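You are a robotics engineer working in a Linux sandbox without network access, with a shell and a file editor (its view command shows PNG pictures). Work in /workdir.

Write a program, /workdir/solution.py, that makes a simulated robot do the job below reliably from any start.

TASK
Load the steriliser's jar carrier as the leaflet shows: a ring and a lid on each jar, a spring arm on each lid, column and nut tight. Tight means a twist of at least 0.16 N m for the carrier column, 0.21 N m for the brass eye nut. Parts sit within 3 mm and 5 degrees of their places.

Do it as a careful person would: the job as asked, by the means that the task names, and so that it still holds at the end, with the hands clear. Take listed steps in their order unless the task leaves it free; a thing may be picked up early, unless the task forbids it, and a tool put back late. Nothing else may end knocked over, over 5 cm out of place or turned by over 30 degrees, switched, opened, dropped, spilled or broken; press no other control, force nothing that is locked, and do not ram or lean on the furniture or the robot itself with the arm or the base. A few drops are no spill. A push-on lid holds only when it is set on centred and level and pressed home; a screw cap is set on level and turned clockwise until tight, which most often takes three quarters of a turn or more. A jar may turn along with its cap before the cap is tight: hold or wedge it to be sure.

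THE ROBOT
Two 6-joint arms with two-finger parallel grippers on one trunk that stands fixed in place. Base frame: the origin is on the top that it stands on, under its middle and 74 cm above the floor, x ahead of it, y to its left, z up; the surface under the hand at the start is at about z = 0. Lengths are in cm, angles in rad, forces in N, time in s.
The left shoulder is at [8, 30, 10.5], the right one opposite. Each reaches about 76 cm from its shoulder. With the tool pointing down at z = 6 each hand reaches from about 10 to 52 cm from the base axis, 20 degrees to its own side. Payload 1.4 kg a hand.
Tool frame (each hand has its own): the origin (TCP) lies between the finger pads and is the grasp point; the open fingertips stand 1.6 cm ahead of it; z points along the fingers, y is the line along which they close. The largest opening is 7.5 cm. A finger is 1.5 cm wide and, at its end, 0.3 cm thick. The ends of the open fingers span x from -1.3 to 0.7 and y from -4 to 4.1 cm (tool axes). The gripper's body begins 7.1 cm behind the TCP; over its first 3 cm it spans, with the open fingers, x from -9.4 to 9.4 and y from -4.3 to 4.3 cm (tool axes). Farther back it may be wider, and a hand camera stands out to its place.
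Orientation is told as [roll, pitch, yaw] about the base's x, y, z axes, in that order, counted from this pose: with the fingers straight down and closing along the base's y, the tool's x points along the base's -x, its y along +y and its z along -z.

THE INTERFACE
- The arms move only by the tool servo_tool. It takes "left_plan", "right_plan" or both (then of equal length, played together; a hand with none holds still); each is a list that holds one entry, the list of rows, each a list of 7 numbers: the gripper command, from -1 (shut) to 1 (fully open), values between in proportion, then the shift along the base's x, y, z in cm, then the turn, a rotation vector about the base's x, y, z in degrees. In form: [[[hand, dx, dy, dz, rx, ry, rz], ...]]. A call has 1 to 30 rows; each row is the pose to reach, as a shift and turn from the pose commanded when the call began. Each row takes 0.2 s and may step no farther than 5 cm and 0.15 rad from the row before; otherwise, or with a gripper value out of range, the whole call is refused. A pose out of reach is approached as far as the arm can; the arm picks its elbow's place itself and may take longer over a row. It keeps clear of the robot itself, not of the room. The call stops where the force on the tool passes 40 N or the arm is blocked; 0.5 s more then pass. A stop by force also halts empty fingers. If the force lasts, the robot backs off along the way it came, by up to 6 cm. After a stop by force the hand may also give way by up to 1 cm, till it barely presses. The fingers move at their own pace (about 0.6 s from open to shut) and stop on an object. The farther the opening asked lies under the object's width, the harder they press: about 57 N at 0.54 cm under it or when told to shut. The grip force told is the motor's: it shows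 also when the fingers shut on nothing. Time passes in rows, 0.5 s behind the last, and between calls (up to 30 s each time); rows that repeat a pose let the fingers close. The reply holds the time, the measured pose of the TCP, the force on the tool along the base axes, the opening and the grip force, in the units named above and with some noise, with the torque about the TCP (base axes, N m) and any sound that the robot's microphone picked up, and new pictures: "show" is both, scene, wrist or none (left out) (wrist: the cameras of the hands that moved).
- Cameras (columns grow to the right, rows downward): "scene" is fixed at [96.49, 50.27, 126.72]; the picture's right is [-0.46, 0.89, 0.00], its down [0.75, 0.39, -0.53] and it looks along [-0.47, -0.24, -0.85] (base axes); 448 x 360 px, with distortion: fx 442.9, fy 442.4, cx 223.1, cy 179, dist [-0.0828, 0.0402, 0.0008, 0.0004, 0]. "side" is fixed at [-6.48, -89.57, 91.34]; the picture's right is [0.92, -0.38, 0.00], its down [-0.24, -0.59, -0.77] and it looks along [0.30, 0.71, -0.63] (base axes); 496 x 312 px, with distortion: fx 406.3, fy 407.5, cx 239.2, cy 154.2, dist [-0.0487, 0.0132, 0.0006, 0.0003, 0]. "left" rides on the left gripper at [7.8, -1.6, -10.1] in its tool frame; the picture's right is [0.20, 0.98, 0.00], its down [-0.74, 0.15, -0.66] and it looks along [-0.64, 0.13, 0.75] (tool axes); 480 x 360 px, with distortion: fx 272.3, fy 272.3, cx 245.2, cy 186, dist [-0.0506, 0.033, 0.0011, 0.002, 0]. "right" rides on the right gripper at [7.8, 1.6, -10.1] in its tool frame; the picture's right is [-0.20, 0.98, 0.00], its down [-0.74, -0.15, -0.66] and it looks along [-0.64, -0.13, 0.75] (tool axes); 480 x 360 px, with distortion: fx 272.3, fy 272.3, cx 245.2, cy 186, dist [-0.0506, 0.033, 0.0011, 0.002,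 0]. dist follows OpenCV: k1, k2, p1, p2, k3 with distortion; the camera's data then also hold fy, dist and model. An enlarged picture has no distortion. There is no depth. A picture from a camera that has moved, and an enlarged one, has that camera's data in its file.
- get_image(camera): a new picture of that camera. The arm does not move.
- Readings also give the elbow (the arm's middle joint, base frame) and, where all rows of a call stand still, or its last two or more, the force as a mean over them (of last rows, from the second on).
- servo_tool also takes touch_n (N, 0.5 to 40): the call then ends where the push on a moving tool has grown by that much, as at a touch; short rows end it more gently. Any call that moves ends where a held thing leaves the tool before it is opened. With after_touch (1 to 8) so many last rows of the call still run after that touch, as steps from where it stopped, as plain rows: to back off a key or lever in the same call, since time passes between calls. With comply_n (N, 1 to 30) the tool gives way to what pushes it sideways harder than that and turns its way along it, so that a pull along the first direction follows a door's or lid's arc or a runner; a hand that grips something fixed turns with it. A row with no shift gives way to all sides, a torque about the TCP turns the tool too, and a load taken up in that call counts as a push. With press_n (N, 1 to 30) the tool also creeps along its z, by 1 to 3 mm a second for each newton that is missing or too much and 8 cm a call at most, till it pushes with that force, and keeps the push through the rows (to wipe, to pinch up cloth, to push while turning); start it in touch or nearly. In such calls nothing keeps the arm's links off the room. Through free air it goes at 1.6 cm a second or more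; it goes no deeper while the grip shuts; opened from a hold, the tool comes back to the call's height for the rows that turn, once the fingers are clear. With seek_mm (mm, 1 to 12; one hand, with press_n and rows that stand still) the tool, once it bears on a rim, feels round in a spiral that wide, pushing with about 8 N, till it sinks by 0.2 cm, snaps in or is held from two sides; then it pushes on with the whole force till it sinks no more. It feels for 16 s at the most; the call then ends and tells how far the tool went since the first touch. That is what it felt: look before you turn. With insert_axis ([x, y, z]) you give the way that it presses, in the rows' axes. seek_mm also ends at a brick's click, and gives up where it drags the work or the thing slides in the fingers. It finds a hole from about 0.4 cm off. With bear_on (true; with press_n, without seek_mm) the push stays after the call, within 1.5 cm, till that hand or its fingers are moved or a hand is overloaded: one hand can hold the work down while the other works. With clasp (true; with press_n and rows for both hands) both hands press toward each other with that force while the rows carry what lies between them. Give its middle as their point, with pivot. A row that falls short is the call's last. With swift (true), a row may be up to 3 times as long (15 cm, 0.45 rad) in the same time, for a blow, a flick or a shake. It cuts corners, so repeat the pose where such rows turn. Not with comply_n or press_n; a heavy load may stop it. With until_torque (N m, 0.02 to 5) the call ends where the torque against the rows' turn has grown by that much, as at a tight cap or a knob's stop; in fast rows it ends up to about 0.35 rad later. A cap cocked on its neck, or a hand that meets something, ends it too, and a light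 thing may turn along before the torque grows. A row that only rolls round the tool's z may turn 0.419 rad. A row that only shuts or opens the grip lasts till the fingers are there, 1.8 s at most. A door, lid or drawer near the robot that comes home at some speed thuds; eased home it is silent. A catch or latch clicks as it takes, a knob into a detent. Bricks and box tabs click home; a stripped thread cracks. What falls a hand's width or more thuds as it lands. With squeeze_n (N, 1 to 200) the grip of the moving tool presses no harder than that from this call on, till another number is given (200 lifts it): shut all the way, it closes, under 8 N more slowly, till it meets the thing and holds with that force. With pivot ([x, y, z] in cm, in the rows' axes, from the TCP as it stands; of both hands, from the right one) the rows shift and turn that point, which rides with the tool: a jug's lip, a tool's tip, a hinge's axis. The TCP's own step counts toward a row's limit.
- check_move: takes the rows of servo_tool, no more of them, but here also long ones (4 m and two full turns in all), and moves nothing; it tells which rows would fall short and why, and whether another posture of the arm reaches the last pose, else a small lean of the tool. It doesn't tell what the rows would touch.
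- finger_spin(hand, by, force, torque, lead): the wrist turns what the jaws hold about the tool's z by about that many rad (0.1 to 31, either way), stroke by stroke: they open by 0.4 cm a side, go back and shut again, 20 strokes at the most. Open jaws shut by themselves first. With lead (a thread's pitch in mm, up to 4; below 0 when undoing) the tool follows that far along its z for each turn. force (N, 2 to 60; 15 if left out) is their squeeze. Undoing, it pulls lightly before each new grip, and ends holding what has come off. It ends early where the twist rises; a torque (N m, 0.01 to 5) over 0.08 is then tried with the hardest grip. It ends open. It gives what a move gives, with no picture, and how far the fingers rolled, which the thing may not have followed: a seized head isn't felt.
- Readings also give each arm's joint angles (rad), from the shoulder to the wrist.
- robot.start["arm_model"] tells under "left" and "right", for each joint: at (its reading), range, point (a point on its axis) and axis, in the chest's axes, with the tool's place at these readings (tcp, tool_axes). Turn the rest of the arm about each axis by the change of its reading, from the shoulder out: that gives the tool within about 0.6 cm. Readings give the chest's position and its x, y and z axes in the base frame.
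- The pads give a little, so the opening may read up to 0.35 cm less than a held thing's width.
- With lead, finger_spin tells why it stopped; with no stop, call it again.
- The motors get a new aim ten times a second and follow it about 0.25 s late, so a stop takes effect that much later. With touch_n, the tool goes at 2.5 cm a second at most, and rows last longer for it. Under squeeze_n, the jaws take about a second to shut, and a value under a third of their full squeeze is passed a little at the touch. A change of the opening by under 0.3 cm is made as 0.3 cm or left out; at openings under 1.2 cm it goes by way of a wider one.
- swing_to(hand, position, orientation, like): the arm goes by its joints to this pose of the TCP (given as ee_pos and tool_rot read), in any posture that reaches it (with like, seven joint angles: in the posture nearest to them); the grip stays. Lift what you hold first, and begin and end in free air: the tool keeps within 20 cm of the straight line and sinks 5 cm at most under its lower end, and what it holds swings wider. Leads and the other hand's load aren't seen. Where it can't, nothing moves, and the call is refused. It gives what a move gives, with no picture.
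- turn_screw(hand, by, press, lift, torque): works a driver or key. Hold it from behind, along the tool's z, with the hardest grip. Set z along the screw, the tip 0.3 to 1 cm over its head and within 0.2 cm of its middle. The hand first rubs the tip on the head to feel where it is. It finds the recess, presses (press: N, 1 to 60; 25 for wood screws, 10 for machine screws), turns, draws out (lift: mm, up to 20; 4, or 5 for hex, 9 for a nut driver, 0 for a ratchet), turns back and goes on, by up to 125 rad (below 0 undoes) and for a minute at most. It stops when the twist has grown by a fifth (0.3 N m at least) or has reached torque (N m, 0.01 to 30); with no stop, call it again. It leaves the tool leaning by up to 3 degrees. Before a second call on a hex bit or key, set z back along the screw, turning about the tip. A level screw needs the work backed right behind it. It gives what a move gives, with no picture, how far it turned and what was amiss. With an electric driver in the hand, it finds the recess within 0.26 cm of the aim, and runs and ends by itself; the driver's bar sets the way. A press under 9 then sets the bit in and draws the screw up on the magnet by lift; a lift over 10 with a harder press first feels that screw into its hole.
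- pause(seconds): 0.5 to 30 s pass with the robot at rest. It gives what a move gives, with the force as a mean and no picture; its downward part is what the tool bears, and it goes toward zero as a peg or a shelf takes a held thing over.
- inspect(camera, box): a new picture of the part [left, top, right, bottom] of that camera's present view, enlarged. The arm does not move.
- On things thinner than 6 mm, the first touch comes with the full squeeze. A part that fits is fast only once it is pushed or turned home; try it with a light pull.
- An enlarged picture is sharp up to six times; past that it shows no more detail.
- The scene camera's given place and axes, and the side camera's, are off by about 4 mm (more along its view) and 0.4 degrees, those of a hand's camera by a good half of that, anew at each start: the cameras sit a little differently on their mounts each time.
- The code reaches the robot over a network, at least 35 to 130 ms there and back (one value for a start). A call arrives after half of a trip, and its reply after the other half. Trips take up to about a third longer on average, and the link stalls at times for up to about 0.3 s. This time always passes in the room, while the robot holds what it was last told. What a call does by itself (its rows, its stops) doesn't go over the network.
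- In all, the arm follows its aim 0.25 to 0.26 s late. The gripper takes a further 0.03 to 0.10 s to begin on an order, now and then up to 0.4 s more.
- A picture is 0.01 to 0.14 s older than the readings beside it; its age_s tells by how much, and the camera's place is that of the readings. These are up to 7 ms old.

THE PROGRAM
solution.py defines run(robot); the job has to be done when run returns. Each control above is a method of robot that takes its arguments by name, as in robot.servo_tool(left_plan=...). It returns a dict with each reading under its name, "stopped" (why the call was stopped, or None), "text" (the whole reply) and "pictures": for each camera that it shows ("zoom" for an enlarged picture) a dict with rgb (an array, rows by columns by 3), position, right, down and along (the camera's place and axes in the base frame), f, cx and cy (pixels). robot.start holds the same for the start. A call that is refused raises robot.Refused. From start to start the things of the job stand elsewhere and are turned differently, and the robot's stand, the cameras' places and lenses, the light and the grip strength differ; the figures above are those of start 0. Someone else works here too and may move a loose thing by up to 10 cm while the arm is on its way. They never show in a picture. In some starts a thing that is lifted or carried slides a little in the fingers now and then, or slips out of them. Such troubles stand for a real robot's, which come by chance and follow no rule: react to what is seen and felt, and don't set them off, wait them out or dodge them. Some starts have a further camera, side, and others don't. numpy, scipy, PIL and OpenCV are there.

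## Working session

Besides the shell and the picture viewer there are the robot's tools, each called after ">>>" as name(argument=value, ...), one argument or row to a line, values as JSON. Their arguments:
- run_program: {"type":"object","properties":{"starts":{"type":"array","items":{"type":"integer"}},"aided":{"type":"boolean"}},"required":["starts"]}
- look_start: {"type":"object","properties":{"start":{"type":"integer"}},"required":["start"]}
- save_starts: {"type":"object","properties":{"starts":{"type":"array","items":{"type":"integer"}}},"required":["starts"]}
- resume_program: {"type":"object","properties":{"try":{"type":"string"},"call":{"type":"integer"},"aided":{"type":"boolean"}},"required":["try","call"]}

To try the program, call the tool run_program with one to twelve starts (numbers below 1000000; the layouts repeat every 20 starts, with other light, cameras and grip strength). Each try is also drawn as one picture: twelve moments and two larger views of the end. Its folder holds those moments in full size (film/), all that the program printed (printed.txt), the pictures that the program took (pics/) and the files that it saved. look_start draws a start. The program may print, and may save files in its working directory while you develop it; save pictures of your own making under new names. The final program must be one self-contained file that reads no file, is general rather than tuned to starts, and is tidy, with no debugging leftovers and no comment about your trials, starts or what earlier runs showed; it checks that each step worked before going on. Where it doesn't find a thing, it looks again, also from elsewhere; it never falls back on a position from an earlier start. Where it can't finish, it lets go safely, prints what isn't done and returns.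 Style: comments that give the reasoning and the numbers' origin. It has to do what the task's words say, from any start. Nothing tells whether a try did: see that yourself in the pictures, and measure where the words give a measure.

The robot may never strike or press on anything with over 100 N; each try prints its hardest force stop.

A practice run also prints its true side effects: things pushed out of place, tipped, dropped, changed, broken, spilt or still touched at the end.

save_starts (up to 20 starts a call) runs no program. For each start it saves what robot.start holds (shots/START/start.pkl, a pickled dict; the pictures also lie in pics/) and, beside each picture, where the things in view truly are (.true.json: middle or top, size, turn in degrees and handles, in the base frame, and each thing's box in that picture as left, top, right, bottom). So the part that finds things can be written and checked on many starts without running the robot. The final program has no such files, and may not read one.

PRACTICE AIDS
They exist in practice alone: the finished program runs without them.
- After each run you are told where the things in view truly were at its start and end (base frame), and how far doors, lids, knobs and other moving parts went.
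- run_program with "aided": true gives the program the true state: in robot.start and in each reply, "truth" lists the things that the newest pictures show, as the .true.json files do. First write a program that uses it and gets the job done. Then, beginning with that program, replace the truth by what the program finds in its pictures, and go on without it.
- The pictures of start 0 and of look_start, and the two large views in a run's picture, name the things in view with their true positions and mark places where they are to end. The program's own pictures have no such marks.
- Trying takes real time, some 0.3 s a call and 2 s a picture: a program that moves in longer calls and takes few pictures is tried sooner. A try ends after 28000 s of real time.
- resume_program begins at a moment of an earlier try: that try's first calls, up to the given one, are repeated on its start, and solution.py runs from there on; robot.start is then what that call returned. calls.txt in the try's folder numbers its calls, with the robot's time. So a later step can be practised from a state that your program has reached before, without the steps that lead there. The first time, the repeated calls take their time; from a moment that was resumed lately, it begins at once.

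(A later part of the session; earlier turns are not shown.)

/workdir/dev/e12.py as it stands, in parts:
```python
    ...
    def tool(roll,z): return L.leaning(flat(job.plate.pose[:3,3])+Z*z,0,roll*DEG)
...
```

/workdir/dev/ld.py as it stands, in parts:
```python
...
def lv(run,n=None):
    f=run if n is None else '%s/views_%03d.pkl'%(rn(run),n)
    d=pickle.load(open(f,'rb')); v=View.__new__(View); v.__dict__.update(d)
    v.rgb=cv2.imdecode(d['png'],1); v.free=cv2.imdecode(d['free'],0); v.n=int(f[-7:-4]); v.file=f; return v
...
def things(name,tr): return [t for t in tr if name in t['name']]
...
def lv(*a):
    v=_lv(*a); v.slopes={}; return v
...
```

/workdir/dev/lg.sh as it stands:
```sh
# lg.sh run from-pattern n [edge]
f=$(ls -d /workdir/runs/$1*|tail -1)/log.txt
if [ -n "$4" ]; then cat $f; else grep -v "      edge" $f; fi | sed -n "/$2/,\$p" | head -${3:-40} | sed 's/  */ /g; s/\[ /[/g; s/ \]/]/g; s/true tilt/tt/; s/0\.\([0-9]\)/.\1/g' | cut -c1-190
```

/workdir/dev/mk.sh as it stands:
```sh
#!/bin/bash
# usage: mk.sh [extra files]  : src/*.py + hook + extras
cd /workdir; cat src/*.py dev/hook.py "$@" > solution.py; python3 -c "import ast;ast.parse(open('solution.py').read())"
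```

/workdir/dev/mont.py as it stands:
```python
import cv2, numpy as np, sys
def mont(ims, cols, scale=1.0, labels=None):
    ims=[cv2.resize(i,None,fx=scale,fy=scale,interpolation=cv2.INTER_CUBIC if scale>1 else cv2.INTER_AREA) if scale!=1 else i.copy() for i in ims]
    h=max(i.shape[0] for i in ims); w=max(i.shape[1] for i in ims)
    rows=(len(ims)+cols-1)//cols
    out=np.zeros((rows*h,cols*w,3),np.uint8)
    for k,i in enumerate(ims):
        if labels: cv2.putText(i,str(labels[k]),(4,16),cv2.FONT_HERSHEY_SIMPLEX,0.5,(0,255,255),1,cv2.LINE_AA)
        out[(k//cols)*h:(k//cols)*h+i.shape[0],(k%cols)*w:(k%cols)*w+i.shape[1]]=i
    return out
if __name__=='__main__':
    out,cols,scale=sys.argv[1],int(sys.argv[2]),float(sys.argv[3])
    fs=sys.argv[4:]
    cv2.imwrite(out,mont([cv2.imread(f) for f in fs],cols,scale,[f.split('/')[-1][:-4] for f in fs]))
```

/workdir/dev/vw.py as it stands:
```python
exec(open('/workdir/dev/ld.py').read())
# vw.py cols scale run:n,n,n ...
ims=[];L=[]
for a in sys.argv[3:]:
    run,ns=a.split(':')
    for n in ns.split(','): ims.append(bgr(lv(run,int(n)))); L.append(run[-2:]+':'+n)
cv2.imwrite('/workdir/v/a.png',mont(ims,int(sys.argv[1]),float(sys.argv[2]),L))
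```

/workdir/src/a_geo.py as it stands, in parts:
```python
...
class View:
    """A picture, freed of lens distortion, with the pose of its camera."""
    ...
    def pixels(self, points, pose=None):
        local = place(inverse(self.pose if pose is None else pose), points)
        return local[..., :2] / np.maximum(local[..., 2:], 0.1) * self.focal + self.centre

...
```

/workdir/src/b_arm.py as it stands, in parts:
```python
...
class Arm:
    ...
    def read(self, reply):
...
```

>>> run_program(
  starts=[41,45,46,47,49,50,51,60,62,63],
  aided=true,
)

```text
start 41: the program ran to its end; ended at 1806 s after 983 calls; force stops 0; side effects: none; picture: runs/037_start41/film.png
truly, at the start (base frame, cm): round carrier base middle [31.7, 24.0, 1.0], turned -72.0 degrees; small cherry jar middle [26.8, 65.5, 4.3], turned -90.0 degrees; rubber jar ring middle [27.1, 4.6, 1.8], turned -90.0 degrees; glass jar lid middle [36.0, -5.0, 1.5], turned -90.0 degrees; small cherry jar middle [18.3, 51.8, 3.5], turned -35.0 degrees; rubber jar ring middle [27.0, -4.9, 1.8], turned -90.0 degrees; glass jar lid middle [37.4, -16.6, 1.5], turned 30.0 degrees; small cherry jar middle [34.2, 57.1, 4.3], turned -74.0 degrees; rubber jar ring middle [27.0, -14.4, 1.8], turned -90.0 degrees; glass jar lid middle [46.4, 3.6, 1.5], turned -71.0 degrees; small cherry jar middle [51.2, 53.1, 3.9], turned 109.0 degrees; rubber jar ring middle [36.1, 4.5, 1.8], turned -90.0 degrees; glass jar lid middle [45.0, -5.0, 1.5], turned -90.0 degrees; four-armed lid spring middle [40.4, 40.0, 1.4], turned -93.0 degrees; carrier column middle [19.7, 41.8, 1.4], turned 169.0 degrees; brass eye nut middle [45.0, -18.6, 2.2], turned 40.0 degrees
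truly, at the end (base frame, cm): round carrier base middle [31.7, 24.0, 1.0], turned -72.0 degrees; small cherry jar middle [28.8, 18.3, 4.3], turned 5.0 degrees; rubber jar ring middle [37.4, 21.2, 6.9], turned -44.0 degrees; glass jar lid middle [37.2, 21.2, 7.7], turned -41.0 degrees; small cherry jar middle [37.3, 21.2, 4.3], turned 164.0 degrees; rubber jar ring middle [28.8, 18.3, 6.9], turned 148.0 degrees; glass jar lid middle [26.0, 26.7, 7.7], turned 80.0 degrees; small cherry jar middle [34.6, 29.6, 4.3], turned -119.0 degrees; rubber jar ring middle [26.0, 26.7, 6.9], turned -65.0 degrees; glass jar lid middle [34.5, 29.6, 7.7], turned -157.0 degrees; small cherry jar middle [26.0, 26.8, 4.3], turned 15.0 degrees; rubber jar ring middle [34.6, 29.6, 6.9], turned 90.0 degrees; glass jar lid middle [28.7, 18.3, 7.7], turned -120.0 degrees; four-armed lid spring middle [31.6, 23.9, 9.1], turned -25.0 degrees; carrier column middle [31.7, 24.0, 6.1], turned 111.0 degrees; brass eye nut middle [31.7, 24.0, 12.0], turned 50.0 degrees
the column is not where it was
The carrier is loaded.

start 45: the program ran to its end; ended at 1899 s after 1047 calls; force stops 0; side effects: none; picture: runs/037_start45/film.png
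truly, at the start (base frame, cm): round carrier base middle [27.5, 29.6, 1.0], turned -89.0 degrees; small cherry jar middle [1.1, 64.2, 3.5], turned -106.0 degrees; rubber jar ring middle [21.7, 12.7, 1.8], turned -91.0 degrees; glass jar lid middle [28.7, 1.3, 1.5], turned -180.0 degrees; small cherry jar middle [12.6, 62.6, 3.5], turned 12.0 degrees; rubber jar ring middle [21.5, 3.2, 1.8], turned -91.0 degrees; glass jar lid middle [34.2, -10.4, 1.5], turned 144.0 degrees; small cherry jar middle [30.8, 70.5, 4.3], turned -90.0 degrees; rubber jar ring middle [21.4, -6.3, 1.8], turned -91.0 degrees; glass jar lid middle [39.7, 12.4, 1.5], turned -91.0 degrees; small cherry jar middle [39.8, 70.5, 4.3], turned -90.0 degrees; rubber jar ring middle [30.7, 12.5, 1.8], turned -91.0 degrees; glass jar lid middle [45.3, -3.9, 1.2], turned 73.0 degrees; four-armed lid spring middle [33.6, 46.5, 1.5], turned 75.0 degrees; carrier column middle [12.8, 49.5, 1.4], turned 91.0 degrees; brass eye nut middle [38.2, -3.6, 2.2], turned 24.0 degrees
truly, at the end (base frame, cm): round carrier base middle [27.6, 29.7, 1.0], turned -90.0 degrees; small cherry jar middle [32.0, 34.3, 4.3], turned -158.0 degrees; rubber jar ring middle [32.3, 25.2, 6.9], turned 15.0 degrees; glass jar lid middle [32.2, 25.2, 7.7], turned -180.0 degrees; small cherry jar middle [32.2, 25.2, 4.3], turned -75.0 degrees; rubber jar ring middle [23.1, 25.1, 6.9], turned 28.0 degrees; glass jar lid middle [23.0, 25.1, 7.7], turned 173.0 degrees; small cherry jar middle [23.1, 25.1, 4.3], turned -159.0 degrees; rubber jar ring middle [23.0, 34.0, 6.9], turned 89.0 degrees; glass jar lid middle [32.0, 34.3, 7.7], turned 8.0 degrees; small cherry jar middle [23.0, 34.1, 4.3], turned -178.0 degrees; rubber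 jar ring middle [32.1, 34.3, 6.9], turned 27.0 degrees; glass jar lid middle [22.9, 34.1, 7.7], turned 69.0 degrees; four-armed lid spring middle [27.6, 29.6, 9.1], turned 46.0 degrees; carrier column middle [27.6, 29.7, 6.1], turned -90.0 degrees; brass eye nut middle [27.6, 29.7, 12.0], turned -77.0 degrees
the jar is not where it was
the left arm cannot reach along its way
The carrier is loaded.

start 46: the program ran to its end; ended at 1615 s after 786 calls; force stops 4, the hardest at 44 N; side effects: none; picture: runs/037_start46/film.png
truly, at the start (base frame, cm): round carrier base middle [32.6, 12.2, 1.0], turned -92.0 degrees; small cherry jar middle [28.4, 53.8, 4.3], turned -169.0 degrees; rubber jar ring middle [27.4, -7.2, 1.8], turned -89.0 degrees; glass jar lid middle [35.9, -15.2, 1.5], turned -127.0 degrees; small cherry jar middle [21.3, 44.9, 3.9], turned 3.0 degrees; rubber jar ring middle [27.5, -16.7, 1.8], turned -89.0 degrees; glass jar lid middle [36.5, -30.2, 1.5], turned -85.0 degrees; small cherry jar middle [39.7, 48.8, 4.3], turned 14.0 degrees; rubber jar ring middle [27.7, -26.2, 1.8], turned -89.0 degrees; glass jar lid middle [47.5, -9.7, 1.5], turned -92.0 degrees; small cherry jar middle [47.8, 54.5, 4.3], turned -176.0 degrees; rubber jar ring middle [36.4, -7.1, 1.8], turned -89.0 degrees; glass jar lid middle [45.5, -16.4, 1.5], turned -89.0 degrees; four-armed lid spring middle [37.4, 29.3, 1.4], turned 104.0 degrees; carrier column middle [21.2, 31.8, 1.4], turned 126.0 degrees; brass eye nut middle [45.2, -33.2, 1.4], turned -99.0 degrees
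truly, at the end (base frame, cm): round carrier base middle [32.7, 12.3, 1.0], turned -92.0 degrees; small cherry jar middle [28.4, 53.6, 4.3], turned -168.0 degrees; rubber jar ring middle [27.4, -7.2, 1.8], turned -89.0 degrees; glass jar lid middle [35.9, -15.2, 1.5], turned -127.0 degrees; small cherry jar middle [21.3, 44.9, 3.9], turned 3.0 degrees; rubber jar ring middle [27.5, -16.7, 1.8], turned -89.0 degrees; glass jar lid middle [36.5, -30.2, 1.5], turned -85.0 degrees; small cherry jar middle [39.7, 48.8, 4.3], turned 14.0 degrees; rubber jar ring middle [27.7, -26.2, 1.8], turned -89.0 degrees; glass jar lid middle [47.5, -9.9, 1.5], turned -91.0 degrees; small cherry jar middle [47.8, 54.5, 4.3], turned -176.0 degrees; rubber jar ring middle [36.4, -7.1, 1.8], turned -89.0 degrees; glass jar lid middle [45.5, -16.4, 1.5], turned -89.0 degrees; four-armed lid spring middle [37.4, 29.3, 1.4], turned 104.0 degrees; carrier column middle [32.7, 12.3, 6.5], turned -116.0 degrees; brass eye nut middle [45.2, -33.2, 1.4], turned -99.0 degrees
the column is not where it was
the column is not where it was
the column is not where it was
the column is not where it was
the column is not where it was
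the column is not where it was
the column is not where it was
the column is not where it was
the column is not where it was
the column is not where it was
the left arm cannot reach along its way
the column is not where it was
the column is not where it was
the column is not where it was
the column is not where it was
the column is not where it was
the column is not where it was
the column is not where it was
the column is not where it was
the column is not where it was
the column is not where it was
the column is not where it was
the column is not where it was
the column is not where it was
the column is not where it was
Not done: the column could not be put on. On the carrier so far: []

start 47: the program ran to its end; ended at 574 s after 340 calls; force stops 0; side effects: none; picture: runs/037_start47/film.png
truly, at the start (base frame, cm): round carrier base middle [25.5, 21.5, 1.0], turned 179.0 degrees; small cherry jar middle [10.1, 67.3, 3.5], turned 81.0 degrees; rubber jar ring middle [26.8, 4.0, 1.8], turned -90.0 degrees; glass jar lid middle [36.8, -3.8, 1.5], turned 79.0 degrees; small cherry jar middle [25.4, 55.9, 4.3], turned 118.0 degrees; rubber jar ring middle [26.8, -5.5, 1.8], turned -90.0 degrees; glass jar lid middle [35.8, -15.0, 1.5], turned -90.0 degrees; small cherry jar middle [36.5, 64.8, 4.3], turned -90.0 degrees; rubber jar ring middle [26.8, -15.0, 1.8], turned -90.0 degrees; glass jar lid middle [44.8, 4.0, 1.5], turned -90.0 degrees; small cherry jar middle [47.4, 57.1, 4.3], turned -162.0 degrees; rubber jar ring middle [35.8, 4.0, 1.8], turned -90.0 degrees; glass jar lid middle [49.8, -8.0, 1.3], turned -55.0 degrees; four-armed lid spring middle [39.2, 42.8, 1.8], turned -3.0 degrees; carrier column middle [21.6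, 43.9, 1.9], turned 120.0 degrees; brass eye nut middle [45.6, -20.8, 1.4], turned -150.0 degrees
truly, at the end (base frame, cm): round carrier base middle [25.5, 21.5, 1.0], turned 179.0 degrees; small cherry jar middle [10.1, 67.3, 3.5], turned 81.0 degrees; rubber jar ring middle [26.8, 4.0, 1.8], turned -90.0 degrees; glass jar lid middle [36.8, -3.8, 1.5], turned 79.0 degrees; small cherry jar middle [25.4, 55.9, 4.3], turned 118.0 degrees; rubber jar ring middle [26.8, -5.5, 1.8], turned -90.0 degrees; glass jar lid middle [35.8, -15.0, 1.5], turned -90.0 degrees; small cherry jar middle [36.5, 64.8, 4.3], turned -90.0 degrees; rubber jar ring middle [26.8, -15.0, 1.8], turned -90.0 degrees; glass jar lid middle [44.8, 4.0, 1.5], turned -90.0 degrees; small cherry jar middle [47.4, 57.1, 4.3], turned -162.0 degrees; rubber jar ring middle [35.8, 4.0, 1.8], turned -90.0 degrees; glass jar lid middle [49.8, -8.0, 1.3], turned -55.0 degrees; four-armed lid spring middle [39.2, 42.8, 1.8], turned -3.0 degrees; carrier column middle [21.6, 43.9, 1.9], turned 120.0 degrees; brass eye nut middle [45.6, -20.8, 1.4], turned -150.0 degrees
the column is not where it was
the column is not where it was
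the column is not where it was
the column is not where it was
the column is not where it was
the left arm finds no way to [21. 43.  6.]
the left arm finds no way to [21. 43.  6.]
the left arm finds no way to [21. 43.  6.]
the left arm finds no way to [21. 43.  6.]
the left arm finds no way to [21. 43.  6.]
Not done: the left arm finds no way to [21. 43.  6.]. On the carrier so far: []

start 49: the program ran to its end; ended at 1945 s after 1077 calls; force stops 0; side effects: none; picture: runs/037_start49/film.png
truly, at the start (base frame, cm): round carrier base middle [28.1, 14.2, 1.0], turned 167.0 degrees; small cherry jar middle [24.9, 55.8, 4.3], turned 4.0 degrees; rubber jar ring middle [27.9, -6.0, 1.8], turned -91.0 degrees; glass jar lid middle [36.6, -15.7, 1.5], turned -91.0 degrees; small cherry jar middle [17.3, 33.1, 3.5], turned 140.0 degrees; rubber jar ring middle [27.6, -15.5, 1.8], turned -91.0 degrees; glass jar lid middle [38.9, -23.6, 1.5], turned 13.0 degrees; small cherry jar middle [35.8, 55.5, 4.3], turned -90.0 degrees; rubber jar ring middle [27.4, -25.0, 1.8], turned -91.0 degrees; glass jar lid middle [45.9, -6.4, 1.5], turned -91.0 degrees; small cherry jar middle [44.8, 55.5, 4.3], turned -90.0 degrees; rubber jar ring middle [36.9, -6.2, 1.8], turned -91.0 degrees; glass jar lid middle [44.2, -15.4, 1.5], turned 99.0 degrees; four-armed lid spring middle [40.3, 40.0, 2.5], turned -45.0 degrees; carrier column middle [25.2, 40.7, 2.0], turned 109.0 degrees; brass eye nut middle [45.3, -33.6, 1.4], turned 98.0 degrees
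truly, at the end (base frame, cm): round carrier base middle [28.3, 14.1, 1.0], turned 167.0 degrees; small cherry jar middle [33.7, 17.5, 4.3], turned 141.0 degrees; rubber jar ring middle [31.8, 8.6, 6.9], turned -148.0 degrees; glass jar lid middle [33.6, 17.5, 7.7], turned -57.0 degrees; small cherry jar middle [31.7, 8.7, 4.3], turned 68.0 degrees; rubber jar ring middle [22.8, 10.7, 6.9], turned -169.0 degrees; glass jar lid middle [24.7, 19.6, 7.7], turned 60.0 degrees; small cherry jar middle [22.8, 10.7, 4.3], turned 155.0 degrees; rubber jar ring middle [24.8, 19.6, 6.9], turned -11.0 degrees; glass jar lid middle [31.6, 8.6, 7.7], turned -118.0 degrees; small cherry jar middle [24.8, 19.5, 4.3], turned 148.0 degrees; rubber jar ring middle [33.7, 17.4, 6.9], turned -113.0 degrees; glass jar lid middle [22.7, 10.7, 7.7], turned 179.0 degrees; four-armed lid spring middle [28.2, 14.1, 9.1], turned -57.0 degrees; carrier column middle [28.3, 14.1, 6.1], turned -154.0 degrees; brass eye nut middle [28.3, 14.1, 12.0], turned 126.0 degrees
the ring is not where it was
The carrier is loaded.

start 50: the program ran to its end; ended at 381 s after 188 calls; force stops 0; side effects: none; picture: runs/037_start50/film.png
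truly, at the start (base frame, cm): round carrier base middle [25.8, 24.6, 1.0], turned -95.0 degrees; small cherry jar middle [19.2, 65.9, 4.3], turned 12.0 degrees; rubber jar ring middle [21.7, 3.8, 1.8], turned -94.0 degrees; glass jar lid middle [30.0, -6.3, 1.5], turned -94.0 degrees; small cherry jar middle [21.8, 56.5, 4.3], turned -90.0 degrees; rubber jar ring middle [21.0, -5.7, 1.8], turned -94.0 degrees; glass jar lid middle [29.0, -19.2, 1.5], turned 147.0 degrees; small cherry jar middle [27.5, 64.6, 4.3], turned 130.0 degrees; rubber jar ring middle [20.4, -15.2, 1.8], turned -94.0 degrees; glass jar lid middle [39.6, 2.5, 1.5], turned -94.0 degrees; small cherry jar middle [39.8, 65.5, 4.3], turned -90.0 degrees; rubber jar ring middle [30.7, 3.1, 1.8], turned -94.0 degrees; glass jar lid middle [40.8, -10.6, 1.5], turned 0.0 degrees; four-armed lid spring middle [35.3, 40.6, 1.5], turned 52.0 degrees; carrier column middle [8.2, 47.5, 1.4], turned 177.0 degrees; brass eye nut middle [41.8, -18.0, 2.2], turned 99.0 degrees
truly, at the end (base frame, cm): round carrier base middle [25.8, 24.6, 1.0], turned -95.0 degrees; small cherry jar middle [19.2, 65.9, 4.3], turned 12.0 degrees; rubber jar ring middle [21.7, 3.8, 1.8], turned -94.0 degrees; glass jar lid middle [30.0, -6.3, 1.5], turned -94.0 degrees; small cherry jar middle [21.8, 56.5, 4.3], turned -90.0 degrees; rubber jar ring middle [21.0, -5.7, 1.8], turned -94.0 degrees; glass jar lid middle [29.0, -19.2, 1.5], turned 147.0 degrees; small cherry jar middle [27.5, 64.6, 4.3], turned 130.0 degrees; rubber jar ring middle [20.4, -15.2, 1.8], turned -94.0 degrees; glass jar lid middle [39.6, 2.5, 1.5], turned -94.0 degrees; small cherry jar middle [39.8, 65.5, 4.3], turned -90.0 degrees; rubber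 jar ring middle [30.7, 3.1, 1.8], turned -94.0 degrees; glass jar lid middle [40.8, -10.6, 1.5], turned 0.0 degrees; four-armed lid spring middle [-0.3, 68.4, 0.7], turned 165.0 degrees; carrier column middle [8.3, 48.2, 1.3], turned 83.0 degrees; brass eye nut middle [41.8, -18.0, 2.2], turned 99.0 degrees
the column is not where it was
something lies where the spring was to be set down
no hand can get a column to its place
no hand can get a column to its place
no hand can get a column to its place
no hand can get a column to its place
Not done: no hand can get a column to its place. On the carrier so far: []

start 51: the program ran to its end; ended at 1902 s after 1020 calls; force stops 0; side effects: none; picture: runs/037_start51/film.png
truly, at the start (base frame, cm): round carrier base middle [27.2, 13.9, 1.0], turned -177.0 degrees; small cherry jar middle [23.8, 48.8, 4.3], turned -122.0 degrees; rubber jar ring middle [26.8, -6.0, 1.8], turned -90.0 degrees; glass jar lid middle [35.8, -15.5, 1.5], turned -90.0 degrees; small cherry jar middle [17.6, 32.1, 3.5], turned -98.0 degrees; rubber jar ring middle [26.8, -15.5, 1.8], turned -90.0 degrees; glass jar lid middle [41.6, -26.1, 1.5], turned -137.0 degrees; small cherry jar middle [39.4, 56.3, 4.3], turned 159.0 degrees; rubber jar ring middle [26.8, -25.0, 1.8], turned -90.0 degrees; glass jar lid middle [44.8, -6.0, 1.5], turned -90.0 degrees; small cherry jar middle [48.3, 56.3, 4.3], turned 46.0 degrees; rubber jar ring middle [35.8, -6.0, 1.8], turned -90.0 degrees; glass jar lid middle [47.3, -14.2, 1.5], turned 28.0 degrees; four-armed lid spring middle [41.0, 35.5, 2.1], turned -96.0 degrees; carrier column middle [26.5, 32.2, 2.2], turned 110.0 degrees; brass eye nut middle [50.5, -27.9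, 1.4], turned -4.0 degrees
truly, at the end (base frame, cm): round carrier base middle [27.4, 13.8, 1.0], turned -178.0 degrees; small cherry jar middle [31.7, 18.5, 4.3], turned -178.0 degrees; rubber jar ring middle [32.2, 9.3, 6.9], turned -148.0 degrees; glass jar lid middle [31.6, 18.5, 7.7], turned -15.0 degrees; small cherry jar middle [32.1, 9.4, 4.3], turned -47.0 degrees; rubber jar ring middle [23.0, 9.1, 6.9], turned -48.0 degrees; glass jar lid middle [22.6, 18.1, 7.7], turned -93.0 degrees; small cherry jar middle [23.0, 9.1, 4.3], turned 27.0 degrees; rubber jar ring middle [22.7, 18.0, 6.9], turned -1.0 degrees; glass jar lid middle [32.1, 9.4, 7.7], turned -38.0 degrees; small cherry jar middle [22.7, 18.1, 4.3], turned -43.0 degrees; rubber jar ring middle [31.8, 18.4, 6.9], turned -124.0 degrees; glass jar lid middle [23.0, 9.0, 7.7], turned 29.0 degrees; four-armed lid spring middle [27.4, 13.6, 9.1], turned 49.0 degrees; carrier column middle [27.4, 13.8, 6.1], turned 2.0 degrees; brass eye nut middle [27.4, 13.7, 12.0], turned -60.0 degrees
the lid is not where it was
The carrier is loaded.

start 60: the program ran to its end; ended at 2166 s after 1133 calls; force stops 0; side effects: none; picture: runs/037_start60/film.png
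truly, at the start (base frame, cm): round carrier base middle [27.9, 13.1, 1.0], turned 77.0 degrees; small cherry jar middle [20.1, 56.4, 3.9], turned -41.0 degrees; rubber jar ring middle [26.7, -6.1, 1.8], turned -90.0 degrees; glass jar lid middle [35.7, -15.6, 1.5], turned -90.0 degrees; small cherry jar middle [17.1, 42.7, 3.5], turned 117.0 degrees; rubber jar ring middle [26.7, -15.6, 1.8], turned -90.0 degrees; glass jar lid middle [50.5, -25.0, 1.2], turned -89.0 degrees; small cherry jar middle [35.8, 55.5, 4.3], turned -90.0 degrees; rubber jar ring middle [26.6, -25.1, 1.8], turned -90.0 degrees; glass jar lid middle [46.4, -1.7, 1.5], turned 88.0 degrees; small cherry jar middle [48.8, 56.9, 4.3], turned -153.0 degrees; rubber jar ring middle [35.7, -6.1, 1.8], turned -90.0 degrees; glass jar lid middle [49.6, -11.2, 1.4], turned -107.0 degrees; four-armed lid spring middle [40.3, 40.0, 2.5], turned -45.0 degrees; carrier column middle [17.7, 32.4, 1.4], turned 100.0 degrees; brass eye nut middle [36.6, -21.4, 2.2], turned 161.0 degrees
truly, at the end (base frame, cm): round carrier base middle [28.0, 13.0, 1.0], turned 77.0 degrees; small cherry jar middle [33.4, 16.4, 4.3], turned -132.0 degrees; rubber jar ring middle [31.4, 7.5, 6.9], turned -87.0 degrees; glass jar lid middle [33.4, 16.3, 7.7], turned 38.0 degrees; small cherry jar middle [31.3, 7.6, 4.3], turned -33.0 degrees; rubber jar ring middle [22.5, 9.7, 6.9], turned -124.0 degrees; glass jar lid middle [24.7, 18.6, 7.7], turned 79.0 degrees; small cherry jar middle [22.6, 9.7, 4.3], turned 142.0 degrees; rubber jar ring middle [24.8, 18.5, 6.9], turned -30.0 degrees; glass jar lid middle [31.2, 7.6, 7.7], turned 131.0 degrees; small cherry jar middle [24.7, 18.5, 4.3], turned 131.0 degrees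; rubber jar ring middle [33.5, 16.4, 6.9], turned -122.0 degrees; glass jar lid middle [22.5, 9.7, 7.7], turned -4.0 degrees; four-armed lid spring middle [27.9, 13.1, 9.1], turned -149.0 degrees; carrier column middle [28.0, 13.0, 6.1], turned -92.0 degrees; brass eye nut middle [28.1, 13.0, 12.0], turned -124.0 degrees
the ring is not where it was
the ring is not where it was
The carrier is loaded.

start 62: the program ran to its end; ended at 2087 s after 1101 calls; force stops 0; side effects: none; picture: runs/037_start62/film.png
truly, at the start (base frame, cm): round carrier base middle [36.0, 18.6, 1.0], turned -170.0 degrees; small cherry jar middle [27.8, 58.0, 4.3], turned -85.0 degrees; rubber jar ring middle [26.8, -1.0, 1.8], turned -90.0 degrees; glass jar lid middle [35.8, -10.5, 1.5], turned -90.0 degrees; small cherry jar middle [25.9, 42.5, 4.3], turned 98.0 degrees; rubber jar ring middle [26.8, -10.5, 1.8], turned -90.0 degrees; glass jar lid middle [36.8, -26.3, 1.2], turned 70.0 degrees; small cherry jar middle [34.9, 59.7, 4.3], turned -85.0 degrees; rubber jar ring middle [26.8, -20.0, 1.8], turned -90.0 degrees; glass jar lid middle [44.8, -1.0, 1.5], turned -90.0 degrees; small cherry jar middle [50.0, 62.5, 4.0], turned 126.0 degrees; rubber jar ring middle [35.8, -1.0, 1.8], turned -90.0 degrees; glass jar lid middle [44.8, -10.5, 1.5], turned -90.0 degrees; four-armed lid spring middle [42.5, 40.3, 1.5], turned 88.0 degrees; carrier column middle [24.4, 38.0, 2.3], turned 86.0 degrees; brass eye nut middle [61.3, -7.9, 1.4], turned -106.0 degrees
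truly, at the end (base frame, cm): round carrier base middle [36.1, 18.6, 1.0], turned -170.0 degrees; small cherry jar middle [39.8, 23.8, 4.3], turned -151.0 degrees; rubber jar ring middle [41.3, 14.8, 6.9], turned -89.0 degrees; glass jar lid middle [39.7, 23.7, 7.7], turned -68.0 degrees; small cherry jar middle [41.3, 14.9, 4.3], turned -98.0 degrees; rubber jar ring middle [32.6, 13.3, 6.9], turned 30.0 degrees; glass jar lid middle [30.9, 22.3, 7.7], turned -84.0 degrees; small cherry jar middle [32.5, 13.3, 4.3], turned 168.0 degrees; rubber jar ring middle [30.9, 22.4, 6.9], turned -42.0 degrees; glass jar lid middle [41.3, 14.9, 7.7], turned 170.0 degrees; small cherry jar middle [30.9, 22.3, 4.3], turned 11.0 degrees; rubber jar ring middle [39.9, 23.8, 6.9], turned 150.0 degrees; glass jar lid middle [32.4, 13.4, 7.7], turned 8.0 degrees; four-armed lid spring middle [36.0, 18.5, 9.1], turned -35.0 degrees; carrier column middle [36.1, 18.6, 6.1], turned 147.0 degrees; brass eye nut middle [36.1, 18.6, 12.0], turned -57.0 degrees
the column is not where it was
the column is not where it was
the column is not where it was
The carrier is loaded.

start 63: the program ran to its end; ended at 2153 s after 1190 calls; force stops 0; side effects: none; picture: runs/037_start63/film.png
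truly, at the start (base frame, cm): round carrier base middle [27.8, 20.0, 1.0], turned -90.0 degrees; small cherry jar middle [3.2, 52.7, 3.5], turned -161.0 degrees; rubber jar ring middle [21.6, -1.5, 1.8], turned -92.0 degrees; glass jar lid middle [34.1, -9.8, 1.5], turned 112.0 degrees; small cherry jar middle [13.7, 52.4, 3.5], turned -3.0 degrees; rubber jar ring middle [21.3, -11.0, 1.8], turned -92.0 degrees; glass jar lid middle [34.3, -23.4, 1.5], turned 46.0 degrees; small cherry jar middle [30.8, 60.5, 4.3], turned -90.0 degrees; rubber jar ring middle [21.1, -20.5, 1.8], turned -92.0 degrees; glass jar lid middle [41.3, 3.4, 1.3], turned 79.0 degrees; small cherry jar middle [42.0, 60.9, 4.3], turned -76.0 degrees; rubber jar ring middle [30.6, -1.7, 1.8], turned -92.0 degrees; glass jar lid middle [42.6, -12.1, 1.5], turned 23.0 degrees; four-armed lid spring middle [35.3, 34.6, 1.5], turned 159.0 degrees; carrier column middle [14.0, 41.3, 1.4], turned 154.0 degrees; brass eye nut middle [27.4, -7.5, 2.2], turned -172.0 degrees
truly, at the end (base frame, cm): round carrier base middle [27.9, 20.0, 1.0], turned -90.0 degrees; small cherry jar middle [32.4, 15.5, 4.3], turned 66.0 degrees; rubber jar ring middle [32.4, 15.5, 6.9], turned -31.0 degrees; glass jar lid middle [32.4, 24.4, 7.7], turned -157.0 degrees; small cherry jar middle [32.3, 24.4, 4.3], turned -125.0 degrees; rubber jar ring middle [23.4, 15.4, 6.9], turned 90.0 degrees; glass jar lid middle [23.4, 24.4, 7.7], turned 75.0 degrees; small cherry jar middle [23.3, 15.4, 4.3], turned 117.0 degrees; rubber jar ring middle [23.4, 24.4, 6.9], turned -123.0 degrees; glass jar lid middle [32.3, 15.5, 7.7], turned -167.0 degrees; small cherry jar middle [23.4, 24.4, 4.3], turned -174.0 degrees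; rubber jar ring middle [32.3, 24.3, 6.9], turned 161.0 degrees; glass jar lid middle [23.2, 15.4, 7.7], turned 35.0 degrees; four-armed lid spring middle [27.8, 19.9, 9.1], turned -46.0 degrees; carrier column middle [27.9, 20.0, 6.1], turned 169.0 degrees; brass eye nut middle [27.9, 20.0, 12.0], turned 20.0 degrees
the column is not where it was
the column is not where it was
the jar is not where it was
the lid is not where it was
The carrier is loaded.
```

```bash
cd /workdir; bash dev/lg.sh 037_start46 "FILL 1 " 75 | cut -c1-165
```

```text
#126 v57 FILL 1 column t=231.1
#126 v57 take left column [21.54 31.89 1.32] lean 55 tool z [-.34 .46 -.82]
#130 v58 see column True .74 moved [.02 -.12 .13] .7deg tilt 9.0 err [-.11 -.04 .06] tt 90
#133 v59 see column True .72 moved [.03 .01 -.04] .4deg tilt 89.6 err [-.08 -.03 .01] tt 90
#136 v59 shut w 2.48 gf 31.4 miss [.03 -.02 -.02] F [1.5 -.8 -1.5] [.9 -1.3 -.7] dt 2.0
#138 v60 see column held True .77 moved [-.08 -.03 -.02] .3deg tilt 89.1 err [-.1 .03 -.04] tt 90
#138 v60 took True w 2.48 [.03 -.09 .05]
#138 v60 set down column
#141 v61 see column held True .74 moved [-.02 .01 .01] 1.5deg tilt .9 err [-.19 .24 -.05] tt 0
#148 v62 see column True .64 moved [.03 -.28 .01] .7deg tilt .7 err [-.29 .21 .01] tt 0
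#148 v62 take left column [17.03 53.22 5.31] lean 0 tool z [0. .01 -1.]
#152 v63 see column True .54 moved [.02 -.02 -.14] .8deg tilt .5 err [-.26 .19 -.13] tt 0
#154 v64 see column True .60 moved [-.01 .07 .06] .3deg tilt .8 err [-.27 .26 -.07] tt 0
#158 v64 shut w 2.67 gf 31.2 miss [.06 -.04 .08] F [-.2 .3 .4] [.1 1.3 1.9] dt 1.8
#160 v65 see column held True .62 moved [.02 -.01 .02] 1.0deg tilt .3 err [-.27 .18 -.08] tt 1
#160 v65 took True w 2.67 [-.2 0. .05]
#160 v65 put column
#165 v66 plate True [.12 -0. -.01] .1deg .66
#166 v67 see column held True .64 moved [-.06 .04 .01] .4deg tilt .5 err [.05 -.03 -.09] tt 0
#172 v67 lowered True [-.02 .02 .28] [1.6 -2. 2.2]
#176 v68 plate True [-.04 -.01 .02] -.2deg .67
#177 v69 see column True .60 moved [-.04 -.02 .3] .3deg tilt .3 err [-.02 -.02 -.1] tt 0
#177 v69 check column True off [-0. -.01 -.02] [-.17 .25 0.]
#181 v70 plate True [.04 .04 -.03] .1deg .74
#184 v70 [servo_tool stopped: stopped in row 5 (left hand): the force on the tool passed its limit at 43 N (the readings are from after the stop); the commanded pose
#187 v70 shut w 2.77 gf 15.4 miss [-.21 -.33 2.23] F [-5.3 8.5 29.9] [-5.3 8. 27.3] dt 6.0
#188 v70 [servo_tool stopped: stopped in row 3 (left hand): the force on the tool passed its limit at 44 N (the readings are from after the stop); the commanded pose
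#191 v70 [servo_tool stopped: stopped in row 8 (left hand): the held thing left the tool; the commanded pose is now the measured one]
#196 v70 stroke 18 False [0. .05 -.05 -.03 .01 .02 .01 .05 .03] [(-92.0, 1.0), (104.0, 1.4), (106.0, 6.4), (-99.0, 1.4)]
#201 v71 plate True [.07 -.07 -.11] -.2deg .72
#203 v71 [servo_tool stopped: stopped in row 5 (left hand): the force on the tool passed its limit at 42 N (the readings are from after the stop); the commanded pose
#206 v71 [servo_tool stopped: stopped in row 4 (left hand): the force on the tool passed its limit at 43 N (the readings are from after the stop); the commanded pose
#207 v71 shut w 1.62 gf 15.2 miss [-.93 -.12 2.92] F [.4 1.6 5.7] [.6 -.7 2.6] dt 3.1
#210 v71 SEARCH carrier base [33.21 12.13 .87]
#213 v72 SEARCH column [33.06 12.29 6.15]
#226 v78 confirm column True .19 [35.62 2.39 2.16] moved 4.1 tilt 76.5 err [2.5 8.11 -4.34] tt 0
#226 v78 take left column [35.62 2.39 2.16] lean 50 tool z [.29 -.38 -.88]
#229 v79 see column True .26 moved [-.32 .43 .47] 5.6deg tilt 71.1 err [2.18 8.54 -3.87] tt 0
#232 v80 see column True .24 moved [-.01 -.02 .01] .9deg tilt 71.4 err [2.17 8.53 -3.87] tt 0
#236 v80 shut w .0 gf 16.4 miss [.04 .01 -.04] F [.4 .4 -.6] [0. .1 0.] dt 2.6
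#239 v80 !! take Lost the column is not where it was
#239 v80 SEARCH column [35.29 2.8 2.63]
#253 v86 confirm column True .16 [39.41 1.64 2.13] moved .5 tilt 89.9 err [6.29 -1.63 -4.37] tt 0
#253 v86 take left column [39.41 1.64 2.13] lean 90 tool z [0. 0. -1.]
#256 v87 see column True .27 moved [-1.04 .35 .24] 4.6deg tilt 85.4 err [5.25 -1.28 -4.13] tt 0
#260 v88 see column True .24 moved [-.01 1.24 .59] 4.8deg tilt 89.6 err [5.23 -.05 -3.55] tt 0
#266 v88 shut w .0 gf 21.3 miss [.31 -.08 .08] F [1.2 .3 -.9] [.6 -.3 -.2] dt 2.6
#269 v88 !! take Lost the column is not where it was
#269 v88 SEARCH column [38.35 12.23 2.95]
#284 v94 confirm column True .16 [51.58 -2.55 1.41] moved .5 tilt 92.9 err [18.46 -14.83 -5.09] tt 0
#284 v94 take right column [51.58 -2.55 1.41] lean 55 tool z [.19 .58 -.79]
#287 v95 see column True .27 moved [.14 -.3 .75] 15.2deg tilt 86.9 err [18.6 -15.12 -4.34] tt 0
#291 v96 see column True .26 moved [-.07 -.11 .32] 5.4deg tilt 9.6 err [18.52 -15.24 -4.02] tt 0
#294 v96 shut w .0 gf 34.5 miss [.24 -.02 .04] F [-2.5 -1. 2.1] [-.2 -.3 1.7] dt 2.6
#297 v96 !! take Lost the column is not where it was
#297 v96 SEARCH column [51.64 -2.96 2.48]
#312 v102 confirm column True .08 [28.7 3.37 1.98] moved .2 tilt 88.2 err [-4.42 -8.91 -4.52] tt 0
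#312 v102 take right column [28.7 3.37 1.98] lean 50 tool z [-.18 .67 -.72]
#318 v103 see column True .23 moved [.62 -.64 -.08] 8.1deg tilt 81.3 err [-3.8 -9.55 -4.6] tt 0
#320 v104 see column True .39 moved [-.32 -.15 .83] 8.8deg tilt 73.8 err [-4.12 -9.69 -3.77] tt 0
#323 v104 shut w .0 gf 38.3 miss [.07 .01 .04] F [-1.4 -.6 -.1] [.4 0. .1] dt 2.6
#326 v104 !! take Lost the column is not where it was
#326 v104 SEARCH column [29. 2.58 2.73]
#343 v110 confirm column True .26 [53.83 26.62 1.7] moved 1.0 tilt 88.7 err [2.71 14.34 -4.8] tt 0
#343 v110 take left column [53.83 26.62 1.7] lean 60 tool z [.04 -.48 -.88]
#346 v111 see column True .25 moved [-.15 0. -.01] 2.4deg tilt 88.8 err [2.57 14.34 -4.81] tt 0
#349 v112 see column True .31 moved [-.05 -.12 -.02] 1.4deg tilt 89.0 err [2.51 14.22 -4.83] tt 0
#355 v112 shut w .0 gf 15.3 miss [.36 .22 -.56] F [-3.9 .4 2.8] [-5. .7 2.2] dt 2.8
#358 v112 !! take Lost the column is not where it was
#358 v112 SEARCH column [53.63 26.49 1.67]
#371 v118 confirm column True .13 [36.6 66.95 1.5] moved .6 tilt 88.8 err [3.48 54.67 -5.] tt 0
#371 v118 take left column [36.6 66.95 1.5] lean 45 tool z [.59 .36 -.72]
#374 v119 see column False .04 moved [0. 0. 0.] .0deg tilt 88.8 err [3.48 54.67 -5.] tt 0
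#374 v119 !! take Lost the column is not where it was
#374 v119 SEARCH column [36.6 66.95 1.5]
```

```bash
cd /workdir; grep "confirm column" runs/037_start47/log.txt | head -1| cut -c1-150; bash dev/lg.sh 037_start47 "FILL 1 " 34 | cut -c1-165; echo;  grep "confirm column" runs/037_start50/log.txt | head -1 | cut -c1-150; bash dev/lg.sh 037_start50 "FILL 1 " 30 | cut -c1-165
```

```text
#104 v47   confirm column True 0.21 [22.74 44.02  1.81] moved 0.0 tilt 95.8 err [ 0.37  0.13 -0.09] true tilt 95
#127 v57 FILL 1 column t=24.1
#127 v57 take left column [22.74 44.02 1.81] lean 55 tool z [.72 -.06 -.69]
#131 v57 [call 131 text: left hand out of reach, approached as far as the arm can: row 15 (row 15: the arm would meet the robot's body; short by .4 cm and .035 rad) 
#132 v58 see column True .63 moved [-.16 .3 .15] .6deg tilt 95.3 err [.21 .42 .06] tt 95
#133 v58 [call 133 text: left hand out of reach, approached as far as the arm can: row 1 (row 1: the arm would meet the robot's body; short by 1.3 cm and .035 rad) l
#134 v58 [call 134 text: left hand out of reach, approached as far as the arm can: row 1 (row 1: the arm would meet the robot's body; short by .6 cm and .017 rad) le
#135 v58 [call 135 text: left hand out of reach, approached as far as the arm can: row 1 (row 1: the arm would meet the robot's body; short by .6 cm and .017 rad) le
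#136 v59 see column True .63 moved [-.02 0. .01] .0deg tilt 95.2 err [.18 .42 .07] tt 95
#137 v59 [call 137 text: left hand out of reach, approached as far as the arm can: row 1 (row 1: the arm would meet the robot's body; short by 1.1 cm and .035 rad) l
#138 v59 [call 138 text: left hand out of reach, approached as far as the arm can: row 1 (row 1: the arm would meet the robot's body; short by .6 cm and .017 rad) le
#139 v59 [call 139 text: left hand out of reach, approached as far as the arm can: row 1 (row 1: the arm would meet the robot's body; short by .7 cm and .017 rad) le
#140 v59 [call 140 text: left hand out of reach, approached as far as the arm can: row 1 (row 1: the arm would meet the robot's body; short by .7 cm and .017 rad) le
#141 v59 [call 141 text: left hand out of reach, approached as far as the arm can: row 1 (row 1: the arm would meet the robot's body; short by .7 cm and .017 rad) le
#142 v59 shut w .0 gf .0 miss [-4.46 .21 4.78] F [1. 2.7 1.2] [-.5 3.6 .4] dt 2.4
#145 v59 !! take Lost the column is not where it was
#145 v59 SEARCH column [22.55 44.32 1.97]
#158 v65 confirm column True .53 [22.68 44.06 1.97] moved .1 tilt 95.2 err [.32 .16 .07] tt 95
#158 v65 take left column [22.68 44.06 1.97] lean 55 tool z [.72 -.06 -.69]
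#160 v65 [call 160 text: left hand out of reach, approached as far as the arm can: row 17 (row 17: the arm would meet the robot's body; short by .6 cm and .0 rad) le
#161 v66 see column True .59 moved [.12 .18 -.05] .8deg tilt 95.9 err [.44 .34 .02] tt 95
#162 v66 [call 162 text: left hand out of reach, approached as far as the arm can: row 1 (row 1: the arm would meet the robot's body; short by 1.1 cm and .017 rad) l
#163 v66 [call 163 text: left hand out of reach, approached as far as the arm can: row 1 (row 1: the arm would meet the robot's body; short by .7 cm and .017 rad) le
#164 v66 [call 164 text: left hand out of reach, approached as far as the arm can: row 1 (row 1: the arm would meet the robot's body; short by .8 cm and .017 rad) le
#165 v67 see column True .63 moved [-.09 0. .04] .6deg tilt 95.4 err [.35 .34 .06] tt 95
#166 v67 [call 166 text: left hand out of reach, approached as far as the arm can: row 1 (row 1: the arm would meet the robot's body; short by .7 cm and .017 rad) le
#167 v67 [call 167 text: left hand out of reach, approached as far as the arm can: row 1 (row 1: the arm would meet the robot's body; short by .9 cm and .017 rad) le
#168 v67 [call 168 text: left hand out of reach, approached as far as the arm can: row 1 (row 1: the arm would meet the robot's body; short by .9 cm and .017 rad) le
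#169 v67 [call 169 text: left hand out of reach, approached as far as the arm can: row 1 (row 1: the arm would meet the robot's body; short by .9 cm and .017 rad) le
#170 v67 [call 170 text: left hand out of reach, approached as far as the arm can: row 1 (row 1: the arm would meet the robot's body; short by .8 cm and .017 rad) le
#171 v67 shut w .0 gf 14.0 miss [-4.05 .53 5.21] F [1. 2.4 1.1] [.5 3.4 .5] dt 2.3
#174 v67 !! take Lost the column is not where it was
#174 v67 SEARCH column [22.72 44.24 1.96]
#187 v73 confirm column True .65 [22.57 44.21 1.23] moved .9 tilt 95.4 err [.2 .31 -.67] tt 95
#187 v73 take left column [22.57 44.21 1.23] lean 50 tool z [.72 .13 -.69]

#106 v48   confirm column True 0.25 [47.14 12.39  1.78] moved 1.0 tilt 93.0 err [ 38.38 -34.99   0.38] true tilt 90
#127 v57 FILL 1 column t=228.9
#127 v57 take right column [47.14 12.39 1.78] lean 45 tool z [-.02 .74 -.67]
#130 v58 see column True .23 moved [-.62 -.1 -.62] 2.4deg tilt 91.4 err [37.76 -35.08 -.24] tt 90
#134 v59 see column True .28 moved [-.28 -.03 1.14] 4.5deg tilt 86.9 err [37.47 -35.12 .9] tt 90
#140 v59 shut w .0 gf 33.3 miss [.09 -.03 -.15] F [-4.5 -2.8 1.1] [-3.5 -3. -.1] dt 2.4
#143 v59 !! take Lost the column is not where it was
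#143 v59 SEARCH column [46.23 12.26 2.3]
#158 v65 confirm column True .21 [34.73 26.6 1.09] moved .5 tilt 89.8 err [25.97 -2.78 -.31] tt 90
#158 v65 take left spring [35.92 4.46 1.4] lean 0 tool z [0. .11 -.99]
#161 v66 see spring True .41 moved [.08 .04 -.03] .7deg tilt 7.3 err [.16 .07 -.12] tt 7
#163 v67 see spring True .45 moved [.01 .06 .02] .2deg tilt 7.2 err [.17 .13 -.1] tt 7
#166 v67 shut w 2.56 gf 27.0 miss [.02 -.06 -.09] F [-.8 -.2 -.9] [-1.3 .5 -.3] dt 2.1
#168 v68 see spring held True .51 moved [-0. -.05 -.03] .5deg tilt 6.5 err [.15 .09 -.06] tt 7
#168 v68 took True w 2.56 [-.01 -.01 -.06]
#168 v68 set down spring
#170 v69 see spring held True .54 moved [.03 -.03 -.01] .1deg tilt 2.4 err [.03 .4 -.11] tt 3
#174 v69 !! set_down Failed something lies where the spring was to be set down
#174 v69 set down spring
#177 v70 see spring held True .36 moved [.09 -.06 -.18] 3.6deg tilt 2.8 err [.22 .33 .3] tt 5
#184 v71 see spring True .52 moved [-.1 .04 .13] .7deg tilt .7 err [.11 .25 .13] tt 0
```

```bash
cd /workdir; python3 dev/vw.py 3 0.9 037_start46:68,69,70,71,72,73; python3 - <<'E'
exec(open('/workdir/dev/ld.py').read())
for n in (68,70,71):
    v=lv('037_start46',n); print(n,v.q,v.tool[:3,3],v.tool[:3,2],v.tool[:3,0],v.width,[ (t['centre'],t['tilt']) for t in things('column',v.truth)])
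E
```

```text
68 [ 0.72  0.18  1.71  1.3   1.58 -1.76] [32.95 12.34 10.67] [-0.    0.03 -1.  ] [0.78 0.62 0.02] 4.03 [([32.7, 12.2, 6.5], 0)]
70 [0.44 0.21 1.65 1.29 1.56 1.36] [32.95 12.38 11.08] [ 0.01 -0.   -1.  ] [-0.6  -0.8  -0.01] 4.42 [([32.7, 12.2, 6.5], 0)]
71 [0.43 0.19 1.76 1.22 1.52 1.33] [31.88 12.4   9.2 ] [-0.01 -0.04 -1.  ] [-0.62 -0.79  0.04] 4.39 [([32.7, 12.2, 6.5], 0)]
```

View /workdir/v/a.png

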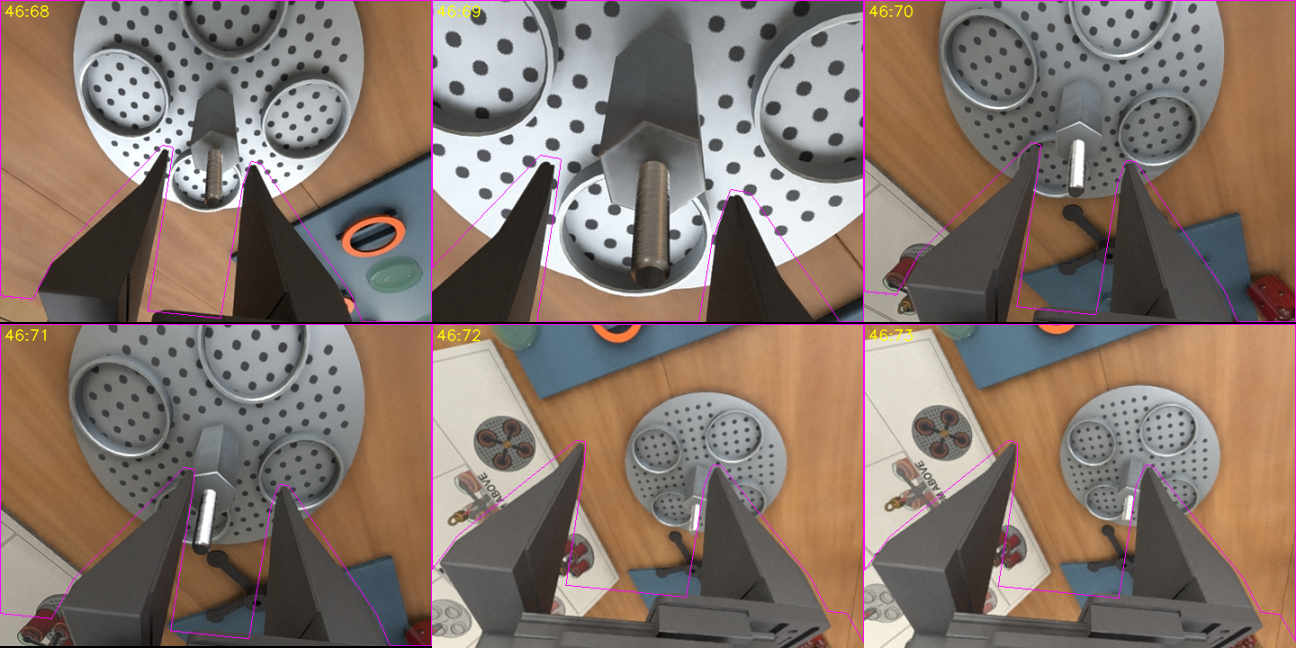

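```bash
cd /workdir; sed -n '/check column/,/stroke/p' runs/037_start46/log.txt | sed 's/  */ /g' | cut -c1-260 | head -14; cat > dev/x2.py <<'E'

def run(robot):
    print(robot.start['text'][:1500])
    for i,cam in enumerate(('scene','side')):
        try:
            r=robot.get_image(camera=cam); v=View(r['pictures'][cam]); P=np.array([32.7,12.2,10]); u=v.pixels(P); s=v.size[0]/6; sz=np.array([s,s*v.size[1]/v.size[0]])*1.4; c=np.clip(u-sz/2,0,v.size-sz)
            r=robot.inspect(camera=cam,box=[int(x) for x in (*c,*(c+sz))]); cv2.imwrite('p%d.png'%i,r['pictures']['zoom']['rgb'][:,:,::-1])
        except robot.Refused as e: print(e)
    cv2.imwrite('p2.png',robot.get_image(camera='left')['pictures']['left']['rgb'][:,:,::-1])
E
bash dev/mk.sh dev/x2.py
```

```text
#177 v69 check column True off [-0. -0.01 -0.02] [-0.17 0.25 0. ]
#181 v70 plate True [ 0.04 0.04 -0.03] 0.1deg 0.74
#183 v70 edge [-7.9 1.3 22.5] z 8.78 [-5.3 5.9 28.3]
#184 v70 [servo_tool stopped: stopped in row 5 (left hand): the force on the tool passed its limit at 43 N (the readings are from after the stop); the commanded pose is now the measured one]
#184 v70 edge [-8.4 1.8 27.5] z 9.28 [0.1 0.7 5.8]
#185 v70 edge [-8.2 1.3 26.2] z 9.15 [-3.2 6.1 18.3]
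#186 v70 edge [-7.9 1.1 22.2] z 8.75 [-5.3 8.5 29.9]
#187 v70 shut w 2.77 gf 15.4 miss [-0.21 -0.33 2.23] F [-5.3 8.5 29.9] [-5.3 8. 27.3] dt 6.0
#188 v70 [servo_tool stopped: stopped in row 3 (left hand): the force on the tool passed its limit at 44 N (the readings are from after the stop); the commanded pose is now the measured one]
#191 v70 [servo_tool stopped: stopped in row 8 (left hand): the held thing left the tool; the commanded pose is now the measured one]
#196 v70 stroke 18 False [ 0. 0.05 -0.05 -0.03 0.01 0.02 0.01 0.05 0.03] [(-92.0, 1.0), (104.0, 1.4), (106.0, 6.4), (-99.0, 1.4)]
```

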